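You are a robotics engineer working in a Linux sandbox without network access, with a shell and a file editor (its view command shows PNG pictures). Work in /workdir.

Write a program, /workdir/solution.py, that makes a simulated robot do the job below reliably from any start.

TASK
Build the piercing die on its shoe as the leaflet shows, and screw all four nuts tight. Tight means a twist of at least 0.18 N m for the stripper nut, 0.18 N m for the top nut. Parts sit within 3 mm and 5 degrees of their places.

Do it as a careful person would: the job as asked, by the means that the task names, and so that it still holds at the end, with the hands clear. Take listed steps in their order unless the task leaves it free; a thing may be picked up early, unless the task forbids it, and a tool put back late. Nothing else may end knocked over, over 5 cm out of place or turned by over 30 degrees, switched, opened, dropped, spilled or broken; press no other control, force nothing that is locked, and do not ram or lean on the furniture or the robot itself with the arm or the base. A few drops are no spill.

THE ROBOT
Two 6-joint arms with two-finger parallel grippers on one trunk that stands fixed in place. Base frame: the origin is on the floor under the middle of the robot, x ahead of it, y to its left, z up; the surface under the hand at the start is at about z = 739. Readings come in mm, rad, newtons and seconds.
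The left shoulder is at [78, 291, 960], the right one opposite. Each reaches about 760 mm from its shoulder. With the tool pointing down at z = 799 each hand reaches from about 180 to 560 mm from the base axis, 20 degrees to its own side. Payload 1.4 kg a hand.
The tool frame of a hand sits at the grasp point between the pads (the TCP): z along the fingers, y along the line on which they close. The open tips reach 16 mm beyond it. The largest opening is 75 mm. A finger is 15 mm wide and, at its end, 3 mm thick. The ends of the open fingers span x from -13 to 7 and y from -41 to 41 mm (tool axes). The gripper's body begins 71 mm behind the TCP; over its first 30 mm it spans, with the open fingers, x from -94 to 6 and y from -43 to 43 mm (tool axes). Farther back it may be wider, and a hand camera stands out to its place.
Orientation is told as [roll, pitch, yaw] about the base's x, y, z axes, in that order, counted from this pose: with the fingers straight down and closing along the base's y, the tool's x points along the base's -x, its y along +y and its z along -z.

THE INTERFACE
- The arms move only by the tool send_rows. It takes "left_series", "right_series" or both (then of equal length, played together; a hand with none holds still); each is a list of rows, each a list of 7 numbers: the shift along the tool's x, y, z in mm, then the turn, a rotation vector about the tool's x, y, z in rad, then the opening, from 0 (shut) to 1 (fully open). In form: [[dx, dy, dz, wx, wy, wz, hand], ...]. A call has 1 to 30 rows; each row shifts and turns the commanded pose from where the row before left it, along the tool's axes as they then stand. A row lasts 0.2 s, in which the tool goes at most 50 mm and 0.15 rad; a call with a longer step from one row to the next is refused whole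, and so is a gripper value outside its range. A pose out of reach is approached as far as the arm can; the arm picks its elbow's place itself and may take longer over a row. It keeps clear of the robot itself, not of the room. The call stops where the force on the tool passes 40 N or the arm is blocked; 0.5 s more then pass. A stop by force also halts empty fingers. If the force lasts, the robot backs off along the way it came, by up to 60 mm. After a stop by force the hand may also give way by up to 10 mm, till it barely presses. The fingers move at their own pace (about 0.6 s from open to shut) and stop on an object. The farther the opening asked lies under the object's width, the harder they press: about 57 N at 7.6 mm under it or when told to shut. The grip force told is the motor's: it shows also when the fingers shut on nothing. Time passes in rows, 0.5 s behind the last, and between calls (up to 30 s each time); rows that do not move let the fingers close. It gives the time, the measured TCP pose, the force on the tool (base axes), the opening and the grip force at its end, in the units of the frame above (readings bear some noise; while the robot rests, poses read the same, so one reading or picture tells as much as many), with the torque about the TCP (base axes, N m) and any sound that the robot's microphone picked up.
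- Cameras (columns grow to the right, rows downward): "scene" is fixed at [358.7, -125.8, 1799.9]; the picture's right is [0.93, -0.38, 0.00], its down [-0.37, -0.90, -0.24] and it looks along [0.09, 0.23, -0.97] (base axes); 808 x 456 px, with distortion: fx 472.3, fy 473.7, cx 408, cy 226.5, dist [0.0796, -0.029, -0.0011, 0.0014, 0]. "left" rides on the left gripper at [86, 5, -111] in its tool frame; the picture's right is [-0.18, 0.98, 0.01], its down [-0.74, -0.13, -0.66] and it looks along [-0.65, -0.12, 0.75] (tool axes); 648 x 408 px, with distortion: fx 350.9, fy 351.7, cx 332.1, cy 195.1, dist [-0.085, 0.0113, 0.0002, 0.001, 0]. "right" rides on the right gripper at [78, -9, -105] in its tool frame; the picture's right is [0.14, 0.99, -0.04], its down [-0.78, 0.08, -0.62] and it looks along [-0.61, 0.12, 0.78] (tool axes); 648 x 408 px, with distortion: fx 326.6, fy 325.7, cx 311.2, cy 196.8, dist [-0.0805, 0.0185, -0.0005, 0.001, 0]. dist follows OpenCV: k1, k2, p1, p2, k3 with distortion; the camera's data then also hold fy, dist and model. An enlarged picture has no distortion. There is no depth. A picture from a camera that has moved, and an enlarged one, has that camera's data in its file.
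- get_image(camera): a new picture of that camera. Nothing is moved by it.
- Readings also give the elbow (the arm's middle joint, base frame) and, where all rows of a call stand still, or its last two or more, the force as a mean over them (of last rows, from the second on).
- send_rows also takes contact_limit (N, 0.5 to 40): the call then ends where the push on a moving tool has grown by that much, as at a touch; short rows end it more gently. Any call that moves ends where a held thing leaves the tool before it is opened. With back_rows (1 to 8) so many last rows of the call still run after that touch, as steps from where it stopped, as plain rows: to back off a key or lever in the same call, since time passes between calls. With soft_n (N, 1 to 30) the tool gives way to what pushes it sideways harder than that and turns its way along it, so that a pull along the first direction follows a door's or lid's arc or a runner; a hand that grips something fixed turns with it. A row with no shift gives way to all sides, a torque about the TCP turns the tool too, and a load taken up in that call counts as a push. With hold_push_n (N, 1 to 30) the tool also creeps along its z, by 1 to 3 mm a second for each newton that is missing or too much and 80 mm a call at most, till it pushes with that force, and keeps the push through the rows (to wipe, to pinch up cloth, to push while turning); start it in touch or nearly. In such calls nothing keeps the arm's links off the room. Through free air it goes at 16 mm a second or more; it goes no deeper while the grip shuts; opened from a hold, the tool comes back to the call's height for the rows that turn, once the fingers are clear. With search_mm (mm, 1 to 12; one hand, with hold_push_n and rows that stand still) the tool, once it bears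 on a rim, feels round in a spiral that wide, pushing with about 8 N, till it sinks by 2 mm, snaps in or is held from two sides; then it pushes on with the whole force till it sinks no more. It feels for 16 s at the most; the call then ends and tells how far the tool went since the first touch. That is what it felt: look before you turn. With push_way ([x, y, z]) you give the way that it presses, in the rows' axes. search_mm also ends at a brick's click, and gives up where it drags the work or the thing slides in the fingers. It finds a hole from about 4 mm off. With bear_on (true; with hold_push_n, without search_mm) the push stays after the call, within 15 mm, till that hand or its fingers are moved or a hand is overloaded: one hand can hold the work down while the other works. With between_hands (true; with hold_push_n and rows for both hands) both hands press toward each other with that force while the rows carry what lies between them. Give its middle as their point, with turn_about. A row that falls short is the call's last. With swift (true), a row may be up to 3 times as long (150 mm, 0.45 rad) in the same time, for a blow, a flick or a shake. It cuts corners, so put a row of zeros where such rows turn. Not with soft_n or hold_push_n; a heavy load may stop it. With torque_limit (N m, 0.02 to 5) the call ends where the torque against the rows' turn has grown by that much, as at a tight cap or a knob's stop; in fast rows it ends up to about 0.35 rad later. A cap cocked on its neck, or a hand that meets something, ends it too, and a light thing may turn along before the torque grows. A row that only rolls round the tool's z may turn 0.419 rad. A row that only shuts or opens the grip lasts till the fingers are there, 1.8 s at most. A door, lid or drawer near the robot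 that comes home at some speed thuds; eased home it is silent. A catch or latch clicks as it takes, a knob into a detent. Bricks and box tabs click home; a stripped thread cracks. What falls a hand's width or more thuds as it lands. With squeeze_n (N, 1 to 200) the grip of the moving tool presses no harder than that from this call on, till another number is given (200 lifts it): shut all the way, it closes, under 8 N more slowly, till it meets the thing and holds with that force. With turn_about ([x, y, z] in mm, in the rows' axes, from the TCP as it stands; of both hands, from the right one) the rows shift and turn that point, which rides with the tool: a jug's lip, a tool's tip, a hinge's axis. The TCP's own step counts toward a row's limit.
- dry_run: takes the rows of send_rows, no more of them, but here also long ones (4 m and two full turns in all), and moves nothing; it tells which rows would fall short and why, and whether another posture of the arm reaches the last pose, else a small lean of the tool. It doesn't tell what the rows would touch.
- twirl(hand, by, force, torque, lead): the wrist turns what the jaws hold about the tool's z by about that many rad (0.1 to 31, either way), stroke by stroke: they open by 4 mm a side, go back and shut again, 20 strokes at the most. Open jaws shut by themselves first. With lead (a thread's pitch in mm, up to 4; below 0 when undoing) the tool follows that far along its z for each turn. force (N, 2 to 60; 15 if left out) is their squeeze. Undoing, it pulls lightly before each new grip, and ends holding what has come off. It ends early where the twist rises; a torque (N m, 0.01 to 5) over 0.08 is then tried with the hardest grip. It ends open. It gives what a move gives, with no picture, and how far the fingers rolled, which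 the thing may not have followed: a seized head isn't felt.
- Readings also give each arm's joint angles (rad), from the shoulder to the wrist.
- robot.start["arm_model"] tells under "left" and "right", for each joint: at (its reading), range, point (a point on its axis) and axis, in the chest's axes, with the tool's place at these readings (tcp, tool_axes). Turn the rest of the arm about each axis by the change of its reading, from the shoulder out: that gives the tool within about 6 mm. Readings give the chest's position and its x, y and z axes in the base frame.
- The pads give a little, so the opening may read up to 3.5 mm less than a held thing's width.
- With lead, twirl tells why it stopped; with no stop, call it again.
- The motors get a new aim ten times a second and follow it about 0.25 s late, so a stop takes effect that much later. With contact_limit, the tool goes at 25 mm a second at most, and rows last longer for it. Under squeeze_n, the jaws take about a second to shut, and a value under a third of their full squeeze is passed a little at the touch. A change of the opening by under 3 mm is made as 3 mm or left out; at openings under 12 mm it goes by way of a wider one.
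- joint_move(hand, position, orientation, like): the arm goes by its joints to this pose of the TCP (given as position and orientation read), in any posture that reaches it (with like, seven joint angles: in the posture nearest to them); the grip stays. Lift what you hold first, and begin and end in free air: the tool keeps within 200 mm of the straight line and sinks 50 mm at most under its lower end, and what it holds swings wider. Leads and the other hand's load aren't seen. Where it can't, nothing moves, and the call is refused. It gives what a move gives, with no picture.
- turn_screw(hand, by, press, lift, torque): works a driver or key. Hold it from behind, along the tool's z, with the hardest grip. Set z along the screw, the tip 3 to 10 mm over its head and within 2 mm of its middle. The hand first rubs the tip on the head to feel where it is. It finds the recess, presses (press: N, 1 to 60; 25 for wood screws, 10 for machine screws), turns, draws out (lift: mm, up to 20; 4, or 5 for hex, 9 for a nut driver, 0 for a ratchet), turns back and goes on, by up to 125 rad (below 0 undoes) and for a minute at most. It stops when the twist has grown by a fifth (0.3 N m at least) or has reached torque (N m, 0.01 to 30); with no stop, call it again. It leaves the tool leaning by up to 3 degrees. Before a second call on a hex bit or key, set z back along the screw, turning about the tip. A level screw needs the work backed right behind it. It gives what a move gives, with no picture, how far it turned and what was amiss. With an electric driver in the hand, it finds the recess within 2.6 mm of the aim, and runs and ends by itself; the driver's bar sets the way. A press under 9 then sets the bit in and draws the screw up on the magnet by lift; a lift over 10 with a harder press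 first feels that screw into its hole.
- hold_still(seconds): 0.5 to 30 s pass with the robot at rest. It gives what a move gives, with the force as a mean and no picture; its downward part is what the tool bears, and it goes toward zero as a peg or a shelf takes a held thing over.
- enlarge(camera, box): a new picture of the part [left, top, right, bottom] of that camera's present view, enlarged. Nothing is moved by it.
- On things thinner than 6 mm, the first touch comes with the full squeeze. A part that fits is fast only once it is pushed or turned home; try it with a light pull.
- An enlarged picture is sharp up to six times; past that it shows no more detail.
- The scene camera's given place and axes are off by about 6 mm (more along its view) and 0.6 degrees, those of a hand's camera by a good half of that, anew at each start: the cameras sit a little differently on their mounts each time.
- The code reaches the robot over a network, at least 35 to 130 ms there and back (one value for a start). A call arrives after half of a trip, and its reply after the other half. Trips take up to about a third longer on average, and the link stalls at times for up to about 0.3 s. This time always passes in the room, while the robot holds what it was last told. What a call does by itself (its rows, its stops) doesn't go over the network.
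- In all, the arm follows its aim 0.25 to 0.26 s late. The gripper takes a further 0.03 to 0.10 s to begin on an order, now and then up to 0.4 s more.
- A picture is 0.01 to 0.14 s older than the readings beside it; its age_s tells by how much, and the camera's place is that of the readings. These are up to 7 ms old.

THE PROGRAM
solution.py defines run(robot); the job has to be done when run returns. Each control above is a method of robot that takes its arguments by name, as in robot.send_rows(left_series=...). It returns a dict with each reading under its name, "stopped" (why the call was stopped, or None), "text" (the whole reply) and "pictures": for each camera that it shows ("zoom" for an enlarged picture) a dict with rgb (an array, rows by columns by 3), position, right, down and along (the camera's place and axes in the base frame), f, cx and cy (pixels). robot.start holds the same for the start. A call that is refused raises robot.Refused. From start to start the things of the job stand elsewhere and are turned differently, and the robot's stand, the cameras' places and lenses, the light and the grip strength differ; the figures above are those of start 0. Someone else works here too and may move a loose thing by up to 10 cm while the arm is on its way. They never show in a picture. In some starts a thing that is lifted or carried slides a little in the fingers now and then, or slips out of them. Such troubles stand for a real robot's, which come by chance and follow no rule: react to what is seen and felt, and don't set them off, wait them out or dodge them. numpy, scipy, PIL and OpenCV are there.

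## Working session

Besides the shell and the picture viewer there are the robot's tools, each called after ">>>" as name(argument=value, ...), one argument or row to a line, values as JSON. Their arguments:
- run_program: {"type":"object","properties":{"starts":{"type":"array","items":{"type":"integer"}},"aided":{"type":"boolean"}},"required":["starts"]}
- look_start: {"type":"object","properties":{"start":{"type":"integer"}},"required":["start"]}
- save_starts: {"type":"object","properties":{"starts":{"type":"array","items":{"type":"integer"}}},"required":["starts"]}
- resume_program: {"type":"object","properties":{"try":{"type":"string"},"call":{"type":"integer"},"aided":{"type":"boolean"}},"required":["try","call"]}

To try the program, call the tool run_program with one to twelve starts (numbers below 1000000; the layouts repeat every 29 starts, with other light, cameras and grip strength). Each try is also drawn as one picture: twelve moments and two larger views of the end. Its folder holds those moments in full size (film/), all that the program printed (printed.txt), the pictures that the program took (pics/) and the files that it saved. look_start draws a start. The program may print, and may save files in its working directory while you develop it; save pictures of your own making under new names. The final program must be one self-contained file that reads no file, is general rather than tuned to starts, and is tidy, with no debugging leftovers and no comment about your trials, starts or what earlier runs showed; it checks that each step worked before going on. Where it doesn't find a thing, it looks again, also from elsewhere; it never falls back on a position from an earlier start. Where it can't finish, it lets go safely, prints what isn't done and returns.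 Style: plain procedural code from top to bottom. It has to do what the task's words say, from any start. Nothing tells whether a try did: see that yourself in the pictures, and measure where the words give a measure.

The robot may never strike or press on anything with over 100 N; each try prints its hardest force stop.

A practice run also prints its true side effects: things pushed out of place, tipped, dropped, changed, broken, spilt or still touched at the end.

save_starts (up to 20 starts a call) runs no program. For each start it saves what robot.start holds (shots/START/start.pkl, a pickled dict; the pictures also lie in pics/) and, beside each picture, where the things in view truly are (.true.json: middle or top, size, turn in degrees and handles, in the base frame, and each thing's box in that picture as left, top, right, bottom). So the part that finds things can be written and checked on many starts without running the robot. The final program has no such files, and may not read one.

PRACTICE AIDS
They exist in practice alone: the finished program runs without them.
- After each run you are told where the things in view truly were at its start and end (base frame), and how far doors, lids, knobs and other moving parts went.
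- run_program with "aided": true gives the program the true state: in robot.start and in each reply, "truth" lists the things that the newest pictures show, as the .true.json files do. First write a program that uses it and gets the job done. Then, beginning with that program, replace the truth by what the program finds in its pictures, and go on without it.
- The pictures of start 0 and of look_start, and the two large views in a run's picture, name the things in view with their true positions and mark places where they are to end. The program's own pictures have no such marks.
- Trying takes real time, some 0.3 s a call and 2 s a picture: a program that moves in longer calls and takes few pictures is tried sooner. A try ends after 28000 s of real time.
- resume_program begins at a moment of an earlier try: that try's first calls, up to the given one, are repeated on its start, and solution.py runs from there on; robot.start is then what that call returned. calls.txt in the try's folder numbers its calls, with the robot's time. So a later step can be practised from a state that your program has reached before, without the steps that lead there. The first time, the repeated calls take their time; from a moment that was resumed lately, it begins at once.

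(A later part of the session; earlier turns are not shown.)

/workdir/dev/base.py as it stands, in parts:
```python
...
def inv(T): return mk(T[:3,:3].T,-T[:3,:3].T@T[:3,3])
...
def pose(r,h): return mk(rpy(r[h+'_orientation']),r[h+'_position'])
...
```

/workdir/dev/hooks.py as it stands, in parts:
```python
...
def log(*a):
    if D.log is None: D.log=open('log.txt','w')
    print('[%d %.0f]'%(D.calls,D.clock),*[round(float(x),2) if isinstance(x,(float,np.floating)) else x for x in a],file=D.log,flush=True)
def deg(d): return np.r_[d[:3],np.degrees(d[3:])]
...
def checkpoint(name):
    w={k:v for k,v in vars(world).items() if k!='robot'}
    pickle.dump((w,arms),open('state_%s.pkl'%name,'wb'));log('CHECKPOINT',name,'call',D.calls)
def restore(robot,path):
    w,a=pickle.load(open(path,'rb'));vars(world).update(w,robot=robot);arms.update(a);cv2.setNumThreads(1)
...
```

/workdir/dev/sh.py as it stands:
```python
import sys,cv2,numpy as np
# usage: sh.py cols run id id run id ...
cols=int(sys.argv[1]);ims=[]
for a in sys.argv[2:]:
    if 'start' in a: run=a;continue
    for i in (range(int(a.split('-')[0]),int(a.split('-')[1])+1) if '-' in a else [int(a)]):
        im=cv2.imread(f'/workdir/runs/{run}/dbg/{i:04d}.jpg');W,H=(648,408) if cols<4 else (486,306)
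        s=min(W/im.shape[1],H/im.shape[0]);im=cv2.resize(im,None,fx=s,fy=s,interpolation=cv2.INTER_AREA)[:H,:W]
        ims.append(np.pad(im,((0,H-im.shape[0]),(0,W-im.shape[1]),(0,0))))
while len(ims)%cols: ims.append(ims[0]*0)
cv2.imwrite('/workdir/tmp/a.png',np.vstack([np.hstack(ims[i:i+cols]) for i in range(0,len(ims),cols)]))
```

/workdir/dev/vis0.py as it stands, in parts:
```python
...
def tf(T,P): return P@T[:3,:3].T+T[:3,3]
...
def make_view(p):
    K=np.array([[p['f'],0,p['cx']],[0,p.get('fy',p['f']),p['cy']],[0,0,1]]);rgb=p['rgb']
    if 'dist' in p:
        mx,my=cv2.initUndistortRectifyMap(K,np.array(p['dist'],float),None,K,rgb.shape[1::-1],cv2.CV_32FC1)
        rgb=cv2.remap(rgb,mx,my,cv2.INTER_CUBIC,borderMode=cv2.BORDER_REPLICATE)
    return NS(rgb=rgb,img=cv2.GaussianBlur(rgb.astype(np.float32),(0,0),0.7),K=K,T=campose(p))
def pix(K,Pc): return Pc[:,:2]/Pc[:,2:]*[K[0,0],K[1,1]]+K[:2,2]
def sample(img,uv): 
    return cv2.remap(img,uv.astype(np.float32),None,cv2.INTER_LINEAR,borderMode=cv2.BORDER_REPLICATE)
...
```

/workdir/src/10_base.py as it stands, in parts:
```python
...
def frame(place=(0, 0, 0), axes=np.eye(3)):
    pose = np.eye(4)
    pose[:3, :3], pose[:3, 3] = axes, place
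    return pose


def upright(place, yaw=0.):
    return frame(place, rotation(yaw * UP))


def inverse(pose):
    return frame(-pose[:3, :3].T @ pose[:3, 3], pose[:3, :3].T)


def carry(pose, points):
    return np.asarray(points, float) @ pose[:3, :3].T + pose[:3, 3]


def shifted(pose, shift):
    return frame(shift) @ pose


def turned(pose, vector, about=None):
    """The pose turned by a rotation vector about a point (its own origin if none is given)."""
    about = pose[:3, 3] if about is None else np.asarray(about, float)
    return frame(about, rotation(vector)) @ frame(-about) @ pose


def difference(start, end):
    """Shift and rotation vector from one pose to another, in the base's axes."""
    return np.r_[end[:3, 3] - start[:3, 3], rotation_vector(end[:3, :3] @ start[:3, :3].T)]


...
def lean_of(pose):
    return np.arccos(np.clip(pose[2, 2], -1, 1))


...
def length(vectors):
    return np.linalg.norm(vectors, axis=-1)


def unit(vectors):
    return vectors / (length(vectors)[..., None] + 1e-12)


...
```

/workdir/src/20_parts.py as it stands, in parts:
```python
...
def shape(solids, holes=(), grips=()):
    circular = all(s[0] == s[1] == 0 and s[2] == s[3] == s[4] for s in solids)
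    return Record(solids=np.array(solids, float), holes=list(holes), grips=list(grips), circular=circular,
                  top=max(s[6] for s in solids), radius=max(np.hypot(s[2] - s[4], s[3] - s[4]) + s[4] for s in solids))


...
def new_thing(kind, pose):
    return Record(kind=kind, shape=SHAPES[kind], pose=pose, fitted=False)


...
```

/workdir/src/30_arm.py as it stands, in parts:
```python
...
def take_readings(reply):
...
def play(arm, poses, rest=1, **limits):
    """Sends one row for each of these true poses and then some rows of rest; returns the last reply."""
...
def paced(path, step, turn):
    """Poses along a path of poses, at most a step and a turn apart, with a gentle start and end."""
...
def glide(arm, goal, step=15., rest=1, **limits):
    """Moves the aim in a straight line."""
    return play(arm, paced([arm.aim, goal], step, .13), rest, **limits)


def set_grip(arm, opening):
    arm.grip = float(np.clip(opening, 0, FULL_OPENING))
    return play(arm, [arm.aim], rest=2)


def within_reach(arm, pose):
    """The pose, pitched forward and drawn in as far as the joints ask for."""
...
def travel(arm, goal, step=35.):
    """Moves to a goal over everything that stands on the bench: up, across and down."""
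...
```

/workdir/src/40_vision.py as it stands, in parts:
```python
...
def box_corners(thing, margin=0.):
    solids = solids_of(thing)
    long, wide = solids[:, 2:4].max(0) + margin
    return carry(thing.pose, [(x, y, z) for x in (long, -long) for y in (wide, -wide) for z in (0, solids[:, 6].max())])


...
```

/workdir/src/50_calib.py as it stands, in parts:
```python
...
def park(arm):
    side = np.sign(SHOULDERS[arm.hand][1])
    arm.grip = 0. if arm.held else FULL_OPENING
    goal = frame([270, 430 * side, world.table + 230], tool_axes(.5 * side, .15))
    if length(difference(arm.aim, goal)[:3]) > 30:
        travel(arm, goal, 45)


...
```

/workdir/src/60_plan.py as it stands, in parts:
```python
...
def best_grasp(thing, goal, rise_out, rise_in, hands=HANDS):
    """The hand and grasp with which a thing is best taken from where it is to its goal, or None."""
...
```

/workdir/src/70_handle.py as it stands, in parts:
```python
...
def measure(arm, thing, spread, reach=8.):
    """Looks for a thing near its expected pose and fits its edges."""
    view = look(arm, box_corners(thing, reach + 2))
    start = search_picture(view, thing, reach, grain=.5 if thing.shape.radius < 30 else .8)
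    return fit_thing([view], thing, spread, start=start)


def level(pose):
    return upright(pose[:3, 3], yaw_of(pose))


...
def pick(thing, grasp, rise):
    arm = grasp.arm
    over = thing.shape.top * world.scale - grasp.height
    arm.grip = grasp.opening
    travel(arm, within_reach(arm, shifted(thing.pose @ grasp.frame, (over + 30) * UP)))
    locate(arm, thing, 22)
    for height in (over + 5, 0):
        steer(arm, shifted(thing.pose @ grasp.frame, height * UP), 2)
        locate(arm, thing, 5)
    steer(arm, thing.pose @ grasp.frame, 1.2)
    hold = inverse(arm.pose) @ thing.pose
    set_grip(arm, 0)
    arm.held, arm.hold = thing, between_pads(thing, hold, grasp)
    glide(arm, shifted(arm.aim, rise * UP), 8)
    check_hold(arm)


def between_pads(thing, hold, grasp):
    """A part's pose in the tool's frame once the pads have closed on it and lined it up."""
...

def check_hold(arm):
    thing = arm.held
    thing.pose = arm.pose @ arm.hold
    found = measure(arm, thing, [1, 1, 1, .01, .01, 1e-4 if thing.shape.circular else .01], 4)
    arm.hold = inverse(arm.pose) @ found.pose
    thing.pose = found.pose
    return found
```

```bash
cd /workdir && cat > tmp/depth.py <<'E'
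exec(open('/workdir/dev/vis0.py').read())
out=pickle.load(open('tmp/cal1.pkl','rb'))
for s in (4,11):
    d=pickle.load(open(f'runs/009_start{s}/d.pkl','rb'));k=out[s]['k']
    zs=np.arange(0,21,.5);ds=np.arange(8,14,.4)
    S=np.zeros((len(zs),len(ds)));S2=np.zeros(len(zs));N2=np.zeros(len(zs))
    for b in out[s]['obs']:
        if b['score']<.6 or 'back' in b: continue
        v=make_view(d['log'][b['j']]['pic']);g=cv2.cvtColor(v.img,cv2.COLOR_RGB2GRAY);M=np.hypot(cv2.Sobel(g,5,1,0),cv2.Sobel(g,5,0,1))/(g+20)
        eye=inv(b['T'])[:3,3]/k;a=np.arange(48)*np.pi/24;U=np.c_[np.cos(a),np.sin(a),0*a]
        def sc(x,D,z,R):
            P=U*D/2+[x,0,z];Q=P+(eye-P)*((22-z)/(eye[2]-z));ok=np.hypot(Q[:,0]-x,Q[:,1])<R-1.2
            return (sample(M,pix(v.K,tf(b['T'],P*k))[None])[0]*ok).sum(),ok.sum()
        for i,z in enumerate(zs):
            for x in(12,-12):
                for j,D in enumerate(ds): S[i,j]+=sc(x,D,z,10.3)[0]
            for x in(66,-66): u,n=sc(x,14.6,z,7.3);S2[i]+=u;N2[i]+=n
    i,j=np.unravel_index(S.argmax(),S.shape);print(s,'slug rim z',zs[i],'dia',ds[j]);print(dict(zip(zs.tolist(),(S2/(N2+5)).round(2).tolist())))
E
python3 tmp/depth.py
```

```text
4 slug rim z 14.0 dia 10.000000000000002
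{0.0: 0.54, 0.5: 0.53, 1.0: 0.52, 1.5: 0.51, 2.0: 0.48, 2.5: 0.48, 3.0: 0.48, 3.5: 0.54, 4.0: 0.58, 4.5: 0.55, 5.0: 0.47, 5.5: 0.36, 6.0: 0.3, 6.5: 0.26, 7.0: 0.25, 7.5: 0.26, 8.0: 0.26, 8.5: 0.24, 9.0: 0.24, 9.5: 0.24, 10.0: 0.23, 10.5: 0.23, 11.0: 0.24, 11.5: 0.27, 12.0: 0.34, 12.5: 0.48, 13.0: 0.61, 13.5: 0.54, 14.0: 0.47, 14.5: 0.66, 15.0: 0.59, 15.5: 0.41, 16.0: 0.31, 16.5: 0.26, 17.0: 0.25, 17.5: 0.25, 18.0: 0.26, 18.5: 0.27, 19.0: 0.34, 19.5: 0.46, 20.0: 0.83, 20.5: 1.61}
11 slug rim z 14.0 dia 10.000000000000002
{0.0: 0.6, 0.5: 0.59, 1.0: 0.58, 1.5: 0.57, 2.0: 0.56, 2.5: 0.57, 3.0: 0.6, 3.5: 0.64, 4.0: 0.64, 4.5: 0.57, 5.0: 0.45, 5.5: 0.36, 6.0: 0.3, 6.5: 0.28, 7.0: 0.28, 7.5: 0.27, 8.0: 0.27, 8.5: 0.27, 9.0: 0.27, 9.5: 0.27, 10.0: 0.27, 10.5: 0.28, 11.0: 0.29, 11.5: 0.32, 12.0: 0.4, 12.5: 0.56, 13.0: 0.67, 13.5: 0.55, 14.0: 0.5, 14.5: 0.67, 15.0: 0.64, 15.5: 0.45, 16.0: 0.32, 16.5: 0.27, 17.0: 0.26, 17.5: 0.27, 18.0: 0.29, 18.5: 0.31, 19.0: 0.34, 19.5: 0.37, 20.0: 0.54, 20.5: 1.34}
```

```bash
cd /workdir
python3 - <<'E'
p='/workdir/src/70_handle.py';s=open(p).read()
s=s[:s.index('def check_hold')]+'''def check_hold(arm, fresh=False):
    """Looks at the held part and takes note where it has moved in the fingers."""
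    thing = arm.held
    found = measure(arm, thing, [.7, .7, .7, .01, .01, 1e-4 if thing.shape.circular else .01], 4)
    eye = (arm.pose @ arm.mount)[:3, 3]
    ends = carry(inverse(thing.pose), box_corners(thing))
    before, after = (carry(pose, ends) - eye for pose in (thing.pose, found.pose))
    if fresh or length(np.cross(after, unit(before))).max() > .7:
        arm.hold, thing.pose = inverse(arm.pose) @ found.pose, found.pose
    return found


def press_down(arm, distance, force, step=2.):
    """Lowers the tool by at most a distance; tells whether it met the force on its way."""
    poses = [shifted(arm.aim, -depth * UP) for depth in np.linspace(0, distance, 2 + int(distance / step))[1:]]
    return bool(play(arm, poses, 0, contact_limit=force)['stopped'])


def sight_base(arm, base):
    """Measures the part that the next one goes on, and with it all that is built so far."""
    found = measure(arm, base, [4, 4, 2, .004, .004, .015], 7)
    if found.share > .35 and found.count > 30:
        change = found.pose @ inverse(base.pose)
        for thing in world.things:
            if thing.fitted:
                thing.pose = change @ thing.pose


def insert(arm, base, seat, drop, sink):
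    """Sets the held part on its place again and again, corrected by sight each time, till it sinks in."""
    thing = arm.held
    entry = seat @ frame(drop * UP)
    travel(arm, shifted(base.pose @ entry @ inverse(arm.hold), 13 * UP))
    side = np.cross(UP, unit((arm.pose[:3, 3] - SHOULDERS[arm.hand]) * [1, 1, 0]))
    line = arm.aim
    for attempt in range(25):
        sight_base(arm, base)
        check_hold(arm)
        miss = difference(thing.pose, base.pose @ entry)
        log('  peck', attempt, deg(-miss).round(1), arm.force.round(0))
        if attempt and miss[2] > sink and length(miss[:2]) < 1.5:
            return True
        if attempt:
            sight = thing.pose[:3, 3] - (arm.pose @ arm.mount)[:3, 3]
            miss[:3] -= np.clip(miss[2], -1, 1) * sight / sight[2]
        gain = 1 if attempt < 2 or length(miss[:2]) > 3 else .6
        line = shifted(turned(line, gain * miss[3:] * [.6, .6, 1], thing.pose[:3, 3]), gain * miss[:3])
        line = shifted(line, (arm.pose[2, 3] + miss[2] - line[2, 3]) * UP)
        lifted = shifted(arm.aim, (line[2, 3] + 9 - arm.aim[2, 3]) * UP)
        play(arm, paced([arm.aim, lifted, shifted(line, 11 * UP + 3 * side), shifted(line, 6 * UP)], 4, .1), 0)
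        press_down(arm, 13 + min(drop, 6), 6)
    return False

'''
s=s.replace("    check_hold(arm)\n\n\ndef between","    check_hold(arm, True)\n\n\ndef between")
open(p,'w').write(s)
E
cat > tmp/exp.py <<'E'
def of(kind): return [t for t in world.things if t.kind==kind]
def tru(kind): return [(t['centre'],t['foot_top_z'],t.get('tilt'),t['yaw']) for t in D.truth if t['name']==kind]
def verify(arm,thing,ref):
    sight_base(arm,ref)
    f=measure(arm,thing,[3,3,5,.02,.02,.02],8);thing.pose=f.pose;thing.fitted=True
    log('RESULT',thing.kind,(inverse(ref.pose)@thing.pose)[:3,3]/world.scale,np.degrees(lean_of(inverse(ref.pose)@thing.pose)),tru(thing.kind),tru('die shoe'))
def release(arm,g,up=40):
    thing=arm.held
    arm.held=None;set_grip(arm,g.width+7);glide(arm,within_reach(arm,shifted(arm.aim,up*UP)))
def bring(thing,x,zend,zentry,ref=None,rise=15,sink=3):
    k=world.scale;ref=ref or world.shoe
    g=best_grasp(thing,level(ref.pose@frame(np.array([x,0,zend])*k)),rise+10,(zentry-zend)*k+14);arm=g.arm
    log('GRASP',thing.kind,arm.hand,g.cost,np.degrees(g.tilt),g.width)
    park(arms['left' if arm.hand=='right' else 'right'])
    seat=level(inverse(level(ref.pose))@g.goal)
    pick(thing,g,rise);log('opening',arm.opening,'force',arm.force,'hold err',deg(difference(inverse(g.frame),arm.hold)))
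    ok=insert(arm,ref,seat,(zentry-zend)*k,sink)
    return arm,g,seat
def whole(thing,x,zend,zentry,ref=None,rise=15,force=12):
    ref=ref or world.shoe
    arm,g,seat=bring(thing,x,zend,zentry,ref,rise)
    for i in range(3):
        left=difference(ref.pose@seat,thing.pose)[2]
        if i and left<1: break
        r=press_down(arm,left+force*.8+4,force,3);log('  seat',r,deg(difference(ref.pose@seat,thing.pose)).round(1),arm.force)
    release(arm,g,thing.shape.top-g.height+30);verify(arm,thing,ref)
    checkpoint(thing.kind.split()[-1]+str(x))
def add(kind,x,y,G): world.things.append(new_thing(kind,G@upright([x,y,731])))
E
cat > solution.py <<'E'
SRC='/workdir/src'
exec(open('/workdir/dev/hooks.py').read());exec(open('/workdir/tmp/exp.py').read())
@guarded
def run(robot):
    restore(robot,'/workdir/runs/011_start4/state_cal.pkl');take_readings(robot.start)
    G=world.shoe.pose@inverse(upright([427,42,731],np.radians(96)));world.shoe.fitted=True
    for t in world.things[1:]: t.pose=G@t.pose
    add('stripper nut',384,174,G);add('top nut',312,-30,G)
    SHAPES['die button'].grips[0]=(0,0,9,19.8,None)
    for t in world.things: t.shape=SHAPES[t.kind]
    for kind,xs,zend,zentry,F in(('die button',(12,-12),14,22,22),('strip guide',(36,-36),22,48.3,10),('stripper plate',(0,),33,48.3,10)):
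        for t,x in zip(of(kind),xs): whole(t,x,zend,zentry,force=F)
    globals()['TILTS']=np.array([0.]);TIP[0]=0
    arm,g,seat=bring(of('stripper nut')[1],36,41,48.3,sink=.9)
    checkpoint('nuton')
E
```

```text
(no output)
```

>>> resume_program(
  try="011_start4",
  call=68,
  aided=true,
)

```text
start 4: the program ran to its end; ended at 393 s after 262 calls; force stops 0; side effects: none; picture: runs/017_start4/film.png
truly, at the start (base frame, mm): die shoe middle [427.0, 42.0, 755.0], turned 96.0 degrees; stripper plate middle [328.0, -196.0, 750.0], turned 60.0 degrees; punch plate middle [523.0, 45.0, 748.0], turned 94.0 degrees; backing plate middle [384.0, 267.0, 741.0], turned -107.0 degrees; die button middle [444.0, -175.0, 739.0], turned 21.0 degrees; strip guide middle [314.0, 115.0, 737.0], turned 12.0 degrees; guide pillar middle [586.0, 318.0, 784.0], turned 145.0 degrees; die spring middle [526.0, 491.0, 756.0], turned 158.0 degrees; headed punch middle [545.0, -127.0, 768.0], turned -109.0 degrees; die button middle [406.0, -117.0, 739.0], turned -174.0 degrees; strip guide middle [484.0, 347.0, 737.0], turned -67.0 degrees; guide pillar middle [585.0, 265.0, 784.0], turned 51.0 degrees; die spring middle [634.0, 78.0, 756.0], turned 178.0 degrees; headed punch middle [544.0, -176.0, 768.0], turned -78.0 degrees; stripper nut middle [517.0, 193.0, 738.0], turned 101.0 degrees; top nut middle [262.0, 275.0, 738.0], turned -151.0 degrees
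truly, at the end (base frame, mm): die shoe middle [427.0, 42.0, 755.0], turned 96.0 degrees; stripper plate middle [369.0, 30.0, 735.0], turned 91.0 degrees; punch plate middle [523.0, 45.0, 748.0], turned 94.0 degrees; backing plate middle [384.0, 267.0, 741.0], turned -107.0 degrees; die button middle [426.0, 54.0, 754.0], turned -144.0 degrees; strip guide middle [416.0, 68.0, 767.0], turned 5.0 degrees; guide pillar middle [586.0, 318.0, 784.0], turned 145.0 degrees; die spring middle [526.0, 491.0, 756.0], turned 158.0 degrees; headed punch middle [545.0, -127.0, 768.0], turned -109.0 degrees; die button middle [425.0, 34.0, 761.0], turned 176.0 degrees; strip guide middle [430.0, 18.0, 761.0], turned 10.0 degrees; guide pillar middle [585.0, 265.0, 784.0], turned 51.0 degrees; die spring middle [634.0, 78.0, 756.0], turned 178.0 degrees; headed punch middle [544.0, -176.0, 768.0], turned -78.0 degrees; stripper nut middle [517.0, 193.0, 738.0], turned 101.0 degrees; top nut middle [262.0, 275.0, 738.0], turned -151.0 degrees
EXC AttributeError: 'NoneType' object has no attribute 'arm'
```

```bash
cd /workdir && L=$(ls -d runs/*/ | tail -1)log.txt; grep -m2 '!' $L | cut -c1-400; grep -v -e '   fit' -e '!' $L | cut -c1-260
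```

```text
[18 114]   ! send_rows stopped in row 8 (right hand): the force on the tool changed by as much as was asked; the commanded pose now lies on the row's line, as far along as the tool got {'stopped in row 8 (right hand)': "the force on the tool changed by as much as was asked; the commanded pose now lies on the row's line, as far along as the tool got"}
[22 118]   ! send_rows stopped in row 8 (right hand): the force on the tool changed by as much as was asked; the commanded pose now lies on the row's line, as far along as the tool got {'stopped in row 8 (right hand)': "the force on the tool changed by as much as was asked; the commanded pose now lies on the row's line, as far along as the tool got"}
[0 0] GRASP die button right 5.54 0.0 19.49
[13 104] opening 18.3 force [ 1.5  0.9 -0.8] hold err [-0.45  0.04 -0.72  0.21 -0.27 -0.  ]
[16 110]   peck 0 [ 1.4 -0.5 17.4  0.2 -0.2  0.6] [0. 0. 2.]
[20 114]   peck 1 [ 0.  -0.2 -2.7  0.3 -0.2  0.1] [ 2. -0.  4.]
[24 118]   peck 2 [ 0.2 -0.1 -1.9 -0.1 -0.3 -0.5] [0. 0. 2.]
[28 123]   peck 3 [-0.1  0.  -1.8 -0.5 -0.2 -0.5] [-0. -1.  2.]
[32 127]   peck 4 [ 0.   0.2 -2.2  0.2  0.6 -0.5] [0. 1. 3.]
[36 131]   peck 5 [-0.6  0.6  0.9  0.1 -0.2  0.6] [-4. -3. -0.]
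[40 135]   peck 6 [ 0.   0.2 -0.4 -0.2 -0.1  0.6] [-6. -3. -1.]
[44 139]   peck 7 [ 1.1 -0.1  1.9  0.4 -0.6  0.3] [-4. -3.  0.]
[48 144]   peck 8 [-1.5 -1.8  0.1 -0.2  0.3 -0.4] [ 1. -1.  4.]
[52 148]   peck 9 [ 0.3  0.3 -2.7 -0.   0.1 -0.6] [-5. -3. -2.]
[56 152]   peck 10 [-0.   0.1 -2.5 -0.  -0.1 -0.6] [2. 2. 2.]
[60 157]   peck 11 [ 1.9 -1.3  0.2 -0.3  0.1  0.6] [-1. -2.  3.]
[64 161]   peck 12 [ 0.3 -1.2 -0.1  0.1 -0.1  0.6] [2. 0. 4.]
[68 165]   peck 13 [ 0.2  1.8  0.6  0.3 -0.1 -0.2] [-4. -3.  0.]
[72 169]   peck 14 [-0.3  1.6  0.6  0.2  0.2 -0.3] [-4. -3.  1.]
[76 173]   peck 15 [-2.4 -0.6 -0.3 -0.1  0.1 -0.3] [0. 1. 4.]
[80 177]   peck 16 [ 0.2 -0.2 -1.1  0.1  0.1 -0.1] [-5. -4. -2.]
[84 182]   peck 17 [ 1.7 -0.4 -0.2 -0.2 -0.2  0.4] [-1. -1.  3.]
[88 186]   peck 18 [ 0.6 -1.4 -0.2 -0.2 -0.2  0.3] [ 1. -0.  3.]
[92 190]   peck 19 [-0.6  0.2 -1.7 -0.1 -0.2  0.5] [ 0. -0.  3.]
[96 194]   peck 20 [ 1.  -0.1  1.4  0.4  0.2 -0.3] [-3. -3. -0.]
[100 199]   peck 21 [-0.2  0.1 -2.2  0.1  0.3 -0.5] [-1.  0.  4.]
[104 203]   peck 22 [-0.2  0.3 -2.4 -0.2 -0.2 -0.3] [-1. -1.  3.]
[108 208]   peck 23 [ 0.1  0.1 -3.1 -0.2  0.1 -0.4] [-2. -2.  1.]
[109 211]   seat True [-1.8  1.7  0.8  0.6  0.6 -0. ] [-0.9 -1.3  6.2]
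[113 214] RESULT die button [12.17 -0.02 15.5 ] 0.74 [([426.0, 54.0, 754.0], [746.0, 762.0], 1, -144.0), ([406.0, -117.0, 739.0], [731.0, 747.0], 0, -174.0)] [([427.0, 42.0, 755.0], [731.0, 779.0], 0, 96.0)]
[113 214] CHECKPOINT button12 call 113
[113 214] GRASP die button right 5.34 0.0 19.49
[123 224] opening 18.3 force [-0.1  0.6 -1.8] hold err [-1.03  0.2  -0.57 -0.08 -1.03 -0.  ]
[126 226]   peck 0 [-1.8  0.8 14.6 -0.3 -0.3  1.4] [ 1. -1.  1.]
[130 230]   peck 1 [-1.2 -1.3 -0.4 -0.2 -0.   0.1] [3. 1. 4.]
[134 235]   peck 2 [ 3.5  4.5 -0.5  0.6  0.  -1. ] [4. 2. 3.]
[138 239]   peck 3 [-3.1 -5.7 -1.  -0.4  0.8 -0.2] [2. 1. 3.]
[142 244]   peck 4 [ 6.4  3.7 -2.8  0.5 -0.6  0.1] [-4. -2.  0.]
[146 249]   peck 5 [ 1.1 -9.8 -8.8 -1.2  0.6  0.4] [-4. -3.  0.]
[150 255]   peck 6 [ 0.7 -1.6 -9.7 -0.8  0.1  0.7] [-1. -2.  4.]
[154 260]   peck 7 [-1.3 -2.  -9.9 -0.7  0.2  0.3] [-1. -2.  5.]
[158 266]   peck 8 [ 0.3 -0.7 -8.8 -0.5  0.1  0.2] [-4. -4. -0.]
[159 268]   seat True [-0.9 -0.2 -1.7  0.7  1.1 -0.1] [ 2.7 -0.1  5.2]
[163 271] RESULT die button [-8.39 -0.08 12.25] 11.72 [([426.0, 54.0, 754.0], [746.0, 762.0], 1, -144.0), ([425.0, 34.0, 761.0], [753.0, 768.0], 0, 176.0)] [([427.0, 42.0, 755.0], [731.0, 779.0], 0, 96.0)]
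[163 271] CHECKPOINT button-12 call 163
[163 271] GRASP strip guide left 2.66 0.0 43.32
[173 285] opening 42.6 force [ 1.5 -1.1 -2.5] hold err [-0.08 -0.35 -1.02  0.    1.18  0.01]
[176 289]   peck 0 [ 4.9  2.7 12.2  0.3 -0.4  0.6] [ 0.  0. -0.]
[180 293]   peck 1 [-1.9  0.8 -7.   0.4 -0.2 -0.1] [ 0. -1.  5.]
[184 298]   peck 2 [ -1.1  -2.7 -11.8  -0.3   0.4  -0. ] [0. 0. 0.]
[188 304]   peck 3 [  0.6  -3.1 -12.6  -0.4   0.5  -0. ] [-0.  1.  1.]
[192 309]   peck 4 [-2.8 -0.5 -6.8 -0.1  0.4 -0.1] [-1. -0.  3.]
[196 314]   peck 5 [  2.9  -1.5 -12.6  -0.3  -0.1   0.2] [0. 0. 1.]
[200 320]   peck 6 [ 1.1  0.1 -7.1 -0.2 -0.1  0.2] [0. 0. 4.]
[201 322]   seat True [ 1.3  0.6 18.2  0.3 -0.6 -0.1] [-2.5  2.2  0.1]
[202 323]   seat True [ 1.8  0.5 18.2  0.5 -0.5 -0.1] [-1.   0.1  3.5]
[203 325]   seat True [ 1.8  0.7 18.3  0.4 -0.9 -0.2] [-2.1  0.2  4.2]
[207 328] RESULT strip guide [28.36 -4.34 36.95] 12.22 [([422.0, 67.0, 769.0], [759.0, 779.0], 79, -70.0), ([484.0, 347.0, 737.0], [731.0, 742.0], 0, -67.0)] [([427.0, 42.0, 755.0], [731.0, 779.0], 0, 96.0)]
[207 328] CHECKPOINT guide36 call 207
[207 328] GRASP strip guide left 3.06 0.0 43.32
[218 339] opening 42.6 force [ 3.3 -0.1 -2.1] hold err [ 0.07 -0.32  0.85  0.17 -0.33 -0.06]
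[221 343]   peck 0 [ 0.  -2.7 11.5 -0.9  0.8 -0.9] [-4.  3. -0.]
[225 347]   peck 1 [ -0.4  -0.  -12.1  -0.4   0.1   0.3] [-1. -0.  2.]
[226 349]   seat True [ 0.4  0.2  8.6  0.2 -0.5  0.1] [ 0.6 -1.5  0.2]
[227 350]   seat True [ 0.5  0.5  8.3  0.3 -0.5  0.2] [ 0.7 -0.6  4.6]
[228 352]   seat True [ 0.8  1.1  7.9  0.3 -0.5  0.4] [-1.1 -0.8  5.4]
[232 356] RESULT strip guide [-21.33  -0.81  17.41] 11.71 [([422.0, 67.0, 769.0], [759.0, 779.0], 79, -70.0), ([427.0, 18.0, 761.0], [753.0, 768.0], 90, 11.0)] [([427.0, 42.0, 755.0], [731.0, 779.0], 0, 96.0)]
[232 356] CHECKPOINT guide-36 call 232
[232 356] GRASP stripper plate right 0.81 15.0 43.32
[244 372] opening 42.9 force [ 0.1 -0.4 -3.7] hold err [-0.74 -0.12 -0.08 -0.33  0.48  0.28]
[247 375]   peck 0 [ 0.2 -3.4 10.6 -0.7 -0.1  0.7] [ 2.  2. -2.]
[251 380]   peck 1 [ 0.8  1.8 -7.2 -0.3 -0.2 -0. ] [-1. -2.  2.]
[255 385]   peck 2 [-0.6  1.3 -7.6  0.3 -0.  -0.4] [-2. -0. -0.]
[256 386]   seat True [-0.7  1.5  6.9  0.2  0.  -0.7] [-1.7 -3.8  1.4]
[257 388]   seat True [ 0.2  0.6  7.1  0.2  0.  -0.8] [2.6 4.  2.8]
[258 389]   seat True [-0.3  1.7  6.8  0.1  0.1 -0.6] [-3.6 -3.6  2.6]
[262 392] RESULT stripper plate [-0.8  -6.5  37.31] 12.07 [([369.0, 30.0, 735.0], [731.0, 739.0], 0, 91.0)] [([427.0, 42.0, 755.0], [731.0, 779.0], 0, 96.0)]
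[262 392] CHECKPOINT plate0 call 262
[262 392] Traceback (most recent call last):
  File "<string>", line 73, in run
  File "solution.py", line 14, in run
    arm,g,seat=bring(of('stripper nut')[1],36,41,48.3,sink=.9)
               ~~~~~^^^^^^^^^^^^^^^^^^^^^^^^^^^^^^^^^^^^^^^^^^
  File "<string>", line 12, in bring
AttributeError: 'NoneType' object has no attribute 'arm'

[262 392] end cpu 5.24 wall 464.43
```

```bash
cd /workdir && ls -la . src dev tmp runs && wc -l src/* dev/* && cat src/10_base.py src/20_parts.py
```

```text
.:
total 44
drwxr-xr-x  9 agent agent 4096 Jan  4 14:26 .
drwxr-xr-x 22 root  root  4096 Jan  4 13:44 ..
drwxr-xr-x  2 agent agent 4096 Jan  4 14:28 dev
drwxr-xr-x  2 agent agent 4096 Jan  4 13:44 pics
drwxr-xr-x 29 agent agent 4096 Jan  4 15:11 runs
drwxr-xr-x 27 agent agent 4096 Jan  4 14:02 shots
-rw-r--r--  1 agent agent  855 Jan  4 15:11 solution.py
drwxr-xr-x  2 agent agent 4096 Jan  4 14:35 src
drwxr-xr-x  3 agent agent 4096 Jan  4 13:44 start0
drwxr-xr-x  2 agent agent 4096 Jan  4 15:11 tmp

dev:
total 32
drwxr-xr-x 2 agent agent 4096 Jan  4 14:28 .
drwxr-xr-x 9 agent agent 4096 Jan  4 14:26 ..
-rw-r--r-- 1 agent agent 2093 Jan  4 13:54 base.py
-rw-r--r-- 1 agent agent 3852 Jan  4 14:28 hooks.py
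-rw-r--r-- 1 agent agent  683 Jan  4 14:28 sh.py
-rw-r--r-- 1 agent agent 8654 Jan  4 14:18 vis0.py

runs:
total 116
drwxr-xr-x 29 agent agent 4096 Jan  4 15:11 .
drwxr-xr-x  9 agent agent 4096 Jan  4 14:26 ..
drwxr-xr-x  4 agent agent 4096 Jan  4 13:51 002_start0
drwxr-xr-x  4 agent agent 4096 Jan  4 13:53 003_start10
drwxr-xr-x  4 agent agent 4096 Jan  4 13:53 003_start4
drwxr-xr-x  4 agent agent 4096 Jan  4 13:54 004_start4
drwxr-xr-x  4 agent agent 4096 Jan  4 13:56 005_start4
drwxr-xr-x  4 agent agent 4096 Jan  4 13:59 006_start12
drwxr-xr-x  4 agent agent 4096 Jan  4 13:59 006_start13
drwxr-xr-x  4 agent agent 4096 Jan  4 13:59 006_start4
drwxr-xr-x  4 agent agent 4096 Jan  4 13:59 006_start9
drwxr-xr-x  4 agent agent 4096 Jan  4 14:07 008_start11
drwxr-xr-x  4 agent agent 4096 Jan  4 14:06 008_start4
drwxr-xr-x  4 agent agent 4096 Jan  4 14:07 008_start7
drwxr-xr-x  4 agent agent 4096 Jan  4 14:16 009_start11
drwxr-xr-x  4 agent agent 4096 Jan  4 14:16 009_start4
drwxr-xr-x  4 agent agent 4096 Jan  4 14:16 009_start7
drwxr-xr-x  5 agent agent 4096 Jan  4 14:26 010_start13
drwxr-xr-x  5 agent agent 4096 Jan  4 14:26 010_start4
drwxr-xr-x  5 agent agent 4096 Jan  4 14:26 010_start7
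drwxr-xr-x  5 agent agent 4096 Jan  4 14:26 010_start9
drwxr-xr-x  5 agent agent 4096 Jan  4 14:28 011_start4
drwxr-xr-x  5 agent agent 4096 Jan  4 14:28 011_start7
drwxr-xr-x  5 agent agent 4096 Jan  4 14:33 012_start4
drwxr-xr-x  5 agent agent 4096 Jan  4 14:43 013_start4
drwxr-xr-x  4 agent agent 4096 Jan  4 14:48 014_start4
drwxr-xr-x  4 agent agent 4096 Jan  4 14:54 015_start4
drwxr-xr-x  4 agent agent 4096 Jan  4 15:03 016_start4
drwxr-xr-x  5 agent agent 4096 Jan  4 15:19 017_start4

src:
total 64
drwxr-xr-x 2 agent agent  4096 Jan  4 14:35 .
drwxr-xr-x 9 agent agent  4096 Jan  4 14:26 ..
-rw-r--r-- 1 agent agent  2261 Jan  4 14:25 10_base.py
-rw-r--r-- 1 agent agent  3040 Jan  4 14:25 20_parts.py
-rw-r--r-- 1 agent agent 10455 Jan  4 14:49 30_arm.py
-rw-r--r-- 1 agent agent 14524 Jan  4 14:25 40_vision.py
-rw-r--r-- 1 agent agent  7417 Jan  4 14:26 50_calib.py
-rw-r--r-- 1 agent agent  2633 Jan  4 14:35 60_plan.py
-rw-r--r-- 1 agent agent  4737 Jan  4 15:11 70_handle.py

tmp:
total 26740
drwxr-xr-x 2 agent agent    4096 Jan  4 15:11 .
drwxr-xr-x 9 agent agent    4096 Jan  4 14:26 ..
-rw-r--r-- 1 agent agent 1587389 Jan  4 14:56 a.png
-rw-r--r-- 1 agent agent     792 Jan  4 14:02 a.py
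-rw-r--r-- 1 agent agent 2081703 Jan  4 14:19 b.png
-rw-r--r-- 1 agent agent 2284423 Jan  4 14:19 c11.png
-rw-r--r-- 1 agent agent 1823181 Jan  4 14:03 c12.png
-rw-r--r-- 1 agent agent 2213392 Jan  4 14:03 c13.png
-rw-r--r-- 1 agent agent 1865096 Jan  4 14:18 c4.png
-rw-r--r-- 1 agent agent 1988263 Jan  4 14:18 c7.png
-rw-r--r-- 1 agent agent 2093955 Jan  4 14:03 c9.png
-rw-r--r-- 1 agent agent  974328 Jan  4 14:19 cal1.pkl
-rw-r--r-- 1 agent agent    1385 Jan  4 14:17 cal1.py
-rw-r--r-- 1 agent agent    2380 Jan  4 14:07 cal2.py
-rw-r--r-- 1 agent agent    1156 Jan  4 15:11 depth.py
-rw-r--r-- 1 agent agent    1744 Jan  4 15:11 exp.py
-rw-r--r-- 1 agent agent     741 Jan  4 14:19 fing.py
-rw-r--r-- 1 agent agent    1001 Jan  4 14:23 fing2.py
-rw-r--r-- 1 agent agent     922 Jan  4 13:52 m.py
-rw-r--r-- 1 agent agent 3205203 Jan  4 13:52 m0.png
-rw-r--r-- 1 agent agent 2904670 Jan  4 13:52 m12.png
-rw-r--r-- 1 agent agent 1086596 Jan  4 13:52 m18.png
-rw-r--r-- 1 agent agent 3187492 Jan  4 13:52 m6.png
-rw-r--r-- 1 agent agent    1300 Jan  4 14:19 rack.py
-rw-r--r-- 1 agent agent    1663 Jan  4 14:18 shapes.py
-rw-r--r-- 1 agent agent    3718 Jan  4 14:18 shp.py
   92 src/10_base.py
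   60 src/20_parts.py
  207 src/30_arm.py
  267 src/40_vision.py
  145 src/50_calib.py
   50 src/60_plan.py
  109 src/70_handle.py
   44 dev/base.py
   76 dev/hooks.py
   11 dev/sh.py
  163 dev/vis0.py
 1224 total
"""Builds the piercing die on its shoe and screws its four nuts tight.

Lengths are in mm and angles in rad. A pose is a 4 x 4 matrix; the pose of a
part has its origin in the middle of the part's foot, with z up.
"""
from types import SimpleNamespace as Record

import cv2
import numpy as np

HANDS = ('left', 'right')
UP = np.array([0., 0., 1.])

world = Record()
arms = {}


class Unfinished(Exception):
    """A step that could not be done."""


# ---------------------------------------------------------------- geometry

def rotation(vector):
    return cv2.Rodrigues(np.asarray(vector, float))[0]


def rotation_vector(pose):
    return cv2.Rodrigues(np.ascontiguousarray(pose[:3, :3]))[0].ravel()


def frame(place=(0, 0, 0), axes=np.eye(3)):
    pose = np.eye(4)
    pose[:3, :3], pose[:3, 3] = axes, place
    return pose


def upright(place, yaw=0.):
    return frame(place, rotation(yaw * UP))


def inverse(pose):
    return frame(-pose[:3, :3].T @ pose[:3, 3], pose[:3, :3].T)


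def carry(pose, points):
    return np.asarray(points, float) @ pose[:3, :3].T + pose[:3, 3]


def shifted(pose, shift):
    return frame(shift) @ pose


def turned(pose, vector, about=None):
    """The pose turned by a rotation vector about a point (its own origin if none is given)."""
    about = pose[:3, 3] if about is None else np.asarray(about, float)
    return frame(about, rotation(vector)) @ frame(-about) @ pose


def difference(start, end):
    """Shift and rotation vector from one pose to another, in the base's axes."""
    return np.r_[end[:3, 3] - start[:3, 3], rotation_vector(end[:3, :3] @ start[:3, :3].T)]


def stepped(pose, step):
    return shifted(turned(pose, step[3:]), step[:3])


def yaw_of(pose):
    return np.arctan2(pose[1, 0], pose[0, 0])


def lean_of(pose):
    return np.arccos(np.clip(pose[2, 2], -1, 1))


def wrapped(angle, period=2 * np.pi):
    return (angle + period / 2) % period - period / 2


def length(vectors):
    return np.linalg.norm(vectors, axis=-1)


def unit(vectors):
    return vectors / (length(vectors)[..., None] + 1e-12)


def tool_axes(yaw, tilt):
    """Fingers down, camera behind them as seen along yaw, then tilted to point forward."""
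    return rotation(yaw * UP) @ rotation([0, np.pi - tilt, 0])


# ------------------------------------------------------------------- parts
# Shapes at nominal size; the true size is measured as one factor, world.scale.
# A solid is an upright prism with rounded corners:
# (x, y, half length, half width, corner radius, foot, top, chamfer at the top).
# A hole is (x, y, diameter, height of its rim).
# A grip is (x, y, height of the finger tips, width, closing direction or None for any).

def rod(x, y, diameter, foot, top, chamfer=0.):
    return (x, y, diameter / 2, diameter / 2, diameter / 2, foot, top, chamfer)


def slab(long, wide, radius, foot, top):
    return (0, 0, long / 2, wide / 2, radius, foot, top, 0.)


def hole_pair(x, diameter, height):
    return [(x, 0, diameter, height), (-x, 0, diameter, height)]


def shape(solids, holes=(), grips=()):
    circular = all(s[0] == s[1] == 0 and s[2] == s[3] == s[4] for s in solids)
    return Record(solids=np.array(solids, float), holes=list(holes), grips=list(grips), circular=circular,
                  top=max(s[6] for s in solids), radius=max(np.hypot(s[2] - s[4], s[3] - s[4]) + s[4] for s in solids))


ACROSS, ALONG = 0., np.pi / 2
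SHAPES = {
    'shoe': shape([slab(172, 66, 8, 0, 22)] + [rod(x, 0, 5.9, 22, 48.3, 1.1) for x in (36, -36)]
                  + [rod(x, y, 5, 22, 29, 1.1) for x in (36, -36) for y in (15, -15)],
                  hole_pair(66, 14.6, 22) + hole_pair(12, 20.6, 22)),
    'die button': shape([rod(0, 0, 19.8, 0, 16)], [(0, 0, 8.6, 16)], [(0, 0, 8, 19.8, None)]),
    'strip guide': shape([slab(16, 44, 1.5, 0, 11)], [(0, 0, 6.8, 11), (0, 15, 5.8, 11), (0, -15, 5.8, 11)],
                         [(0, 0, 3, 44, ACROSS), (0, 0, 3, 16, ALONG)]),
    'stripper plate': shape([slab(88, 44, 3, 0, 8)], hole_pair(36, 6.8, 8) + hole_pair(12, 8.6, 8),
                            [(0, 0, -2, 44, ACROSS)]),
    'stripper nut': shape([rod(0, 0, 23.4, 4, 14), rod(0, 0, 16, 0, 4)], [(0, 0, 6.8, 14)], [(0, 0, 3.5, 23.6, None)]),
    'guide pillar': shape([rod(0, 0, 13.8, 0, 92, 1.5)], [], [(0, 0, 48, 13.8, None)]),
    'die spring': shape([rod(0, 0, 24.6, 0, 50)], [], [(0, 0, 28, 24.6, None)]),
    'punch plate': shape([slab(172, 50, 8, 0, 16)] + [rod(x, 0, 5.9, 16, 34, 1.1) for x in (36, -36)],
                         hole_pair(66, 14.6, 16) + hole_pair(12, 8.6, 16), [(0, 0, 3, 50, ACROSS)]),
    'headed punch': shape([rod(0, 0, 12.8, 54, 59), rod(0, 0, 7.8, 0, 54)], [], [(0, 0, 47, 12.8, None)]),
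    'backing plate': shape([slab(96, 38, 4, 0, 10.5), rod(0, 0, 18, 10.5, 20, 1)], hole_pair(36, 6.8, 10.5),
                           [(0, 0, 3, 38, ACROSS), (0, 0, 13, 18, None)]),
    'top nut': shape([rod(0, 0, 25.4, 4, 14), rod(0, 0, 16, 0, 4)], [(0, 0, 6.8, 14)], [(0, 0, 3.5, 25.6, None)]),
    'rack': shape([slab(106, 50, 3, 0, 30)]),
}


def new_thing(kind, pose):
    return Record(kind=kind, shape=SHAPES[kind], pose=pose, fitted=False)


def solids_of(thing):
    return thing.shape.solids * world.scale


def top_of(thing):
    return thing.pose[2, 3] + thing.shape.top * world.scale
```

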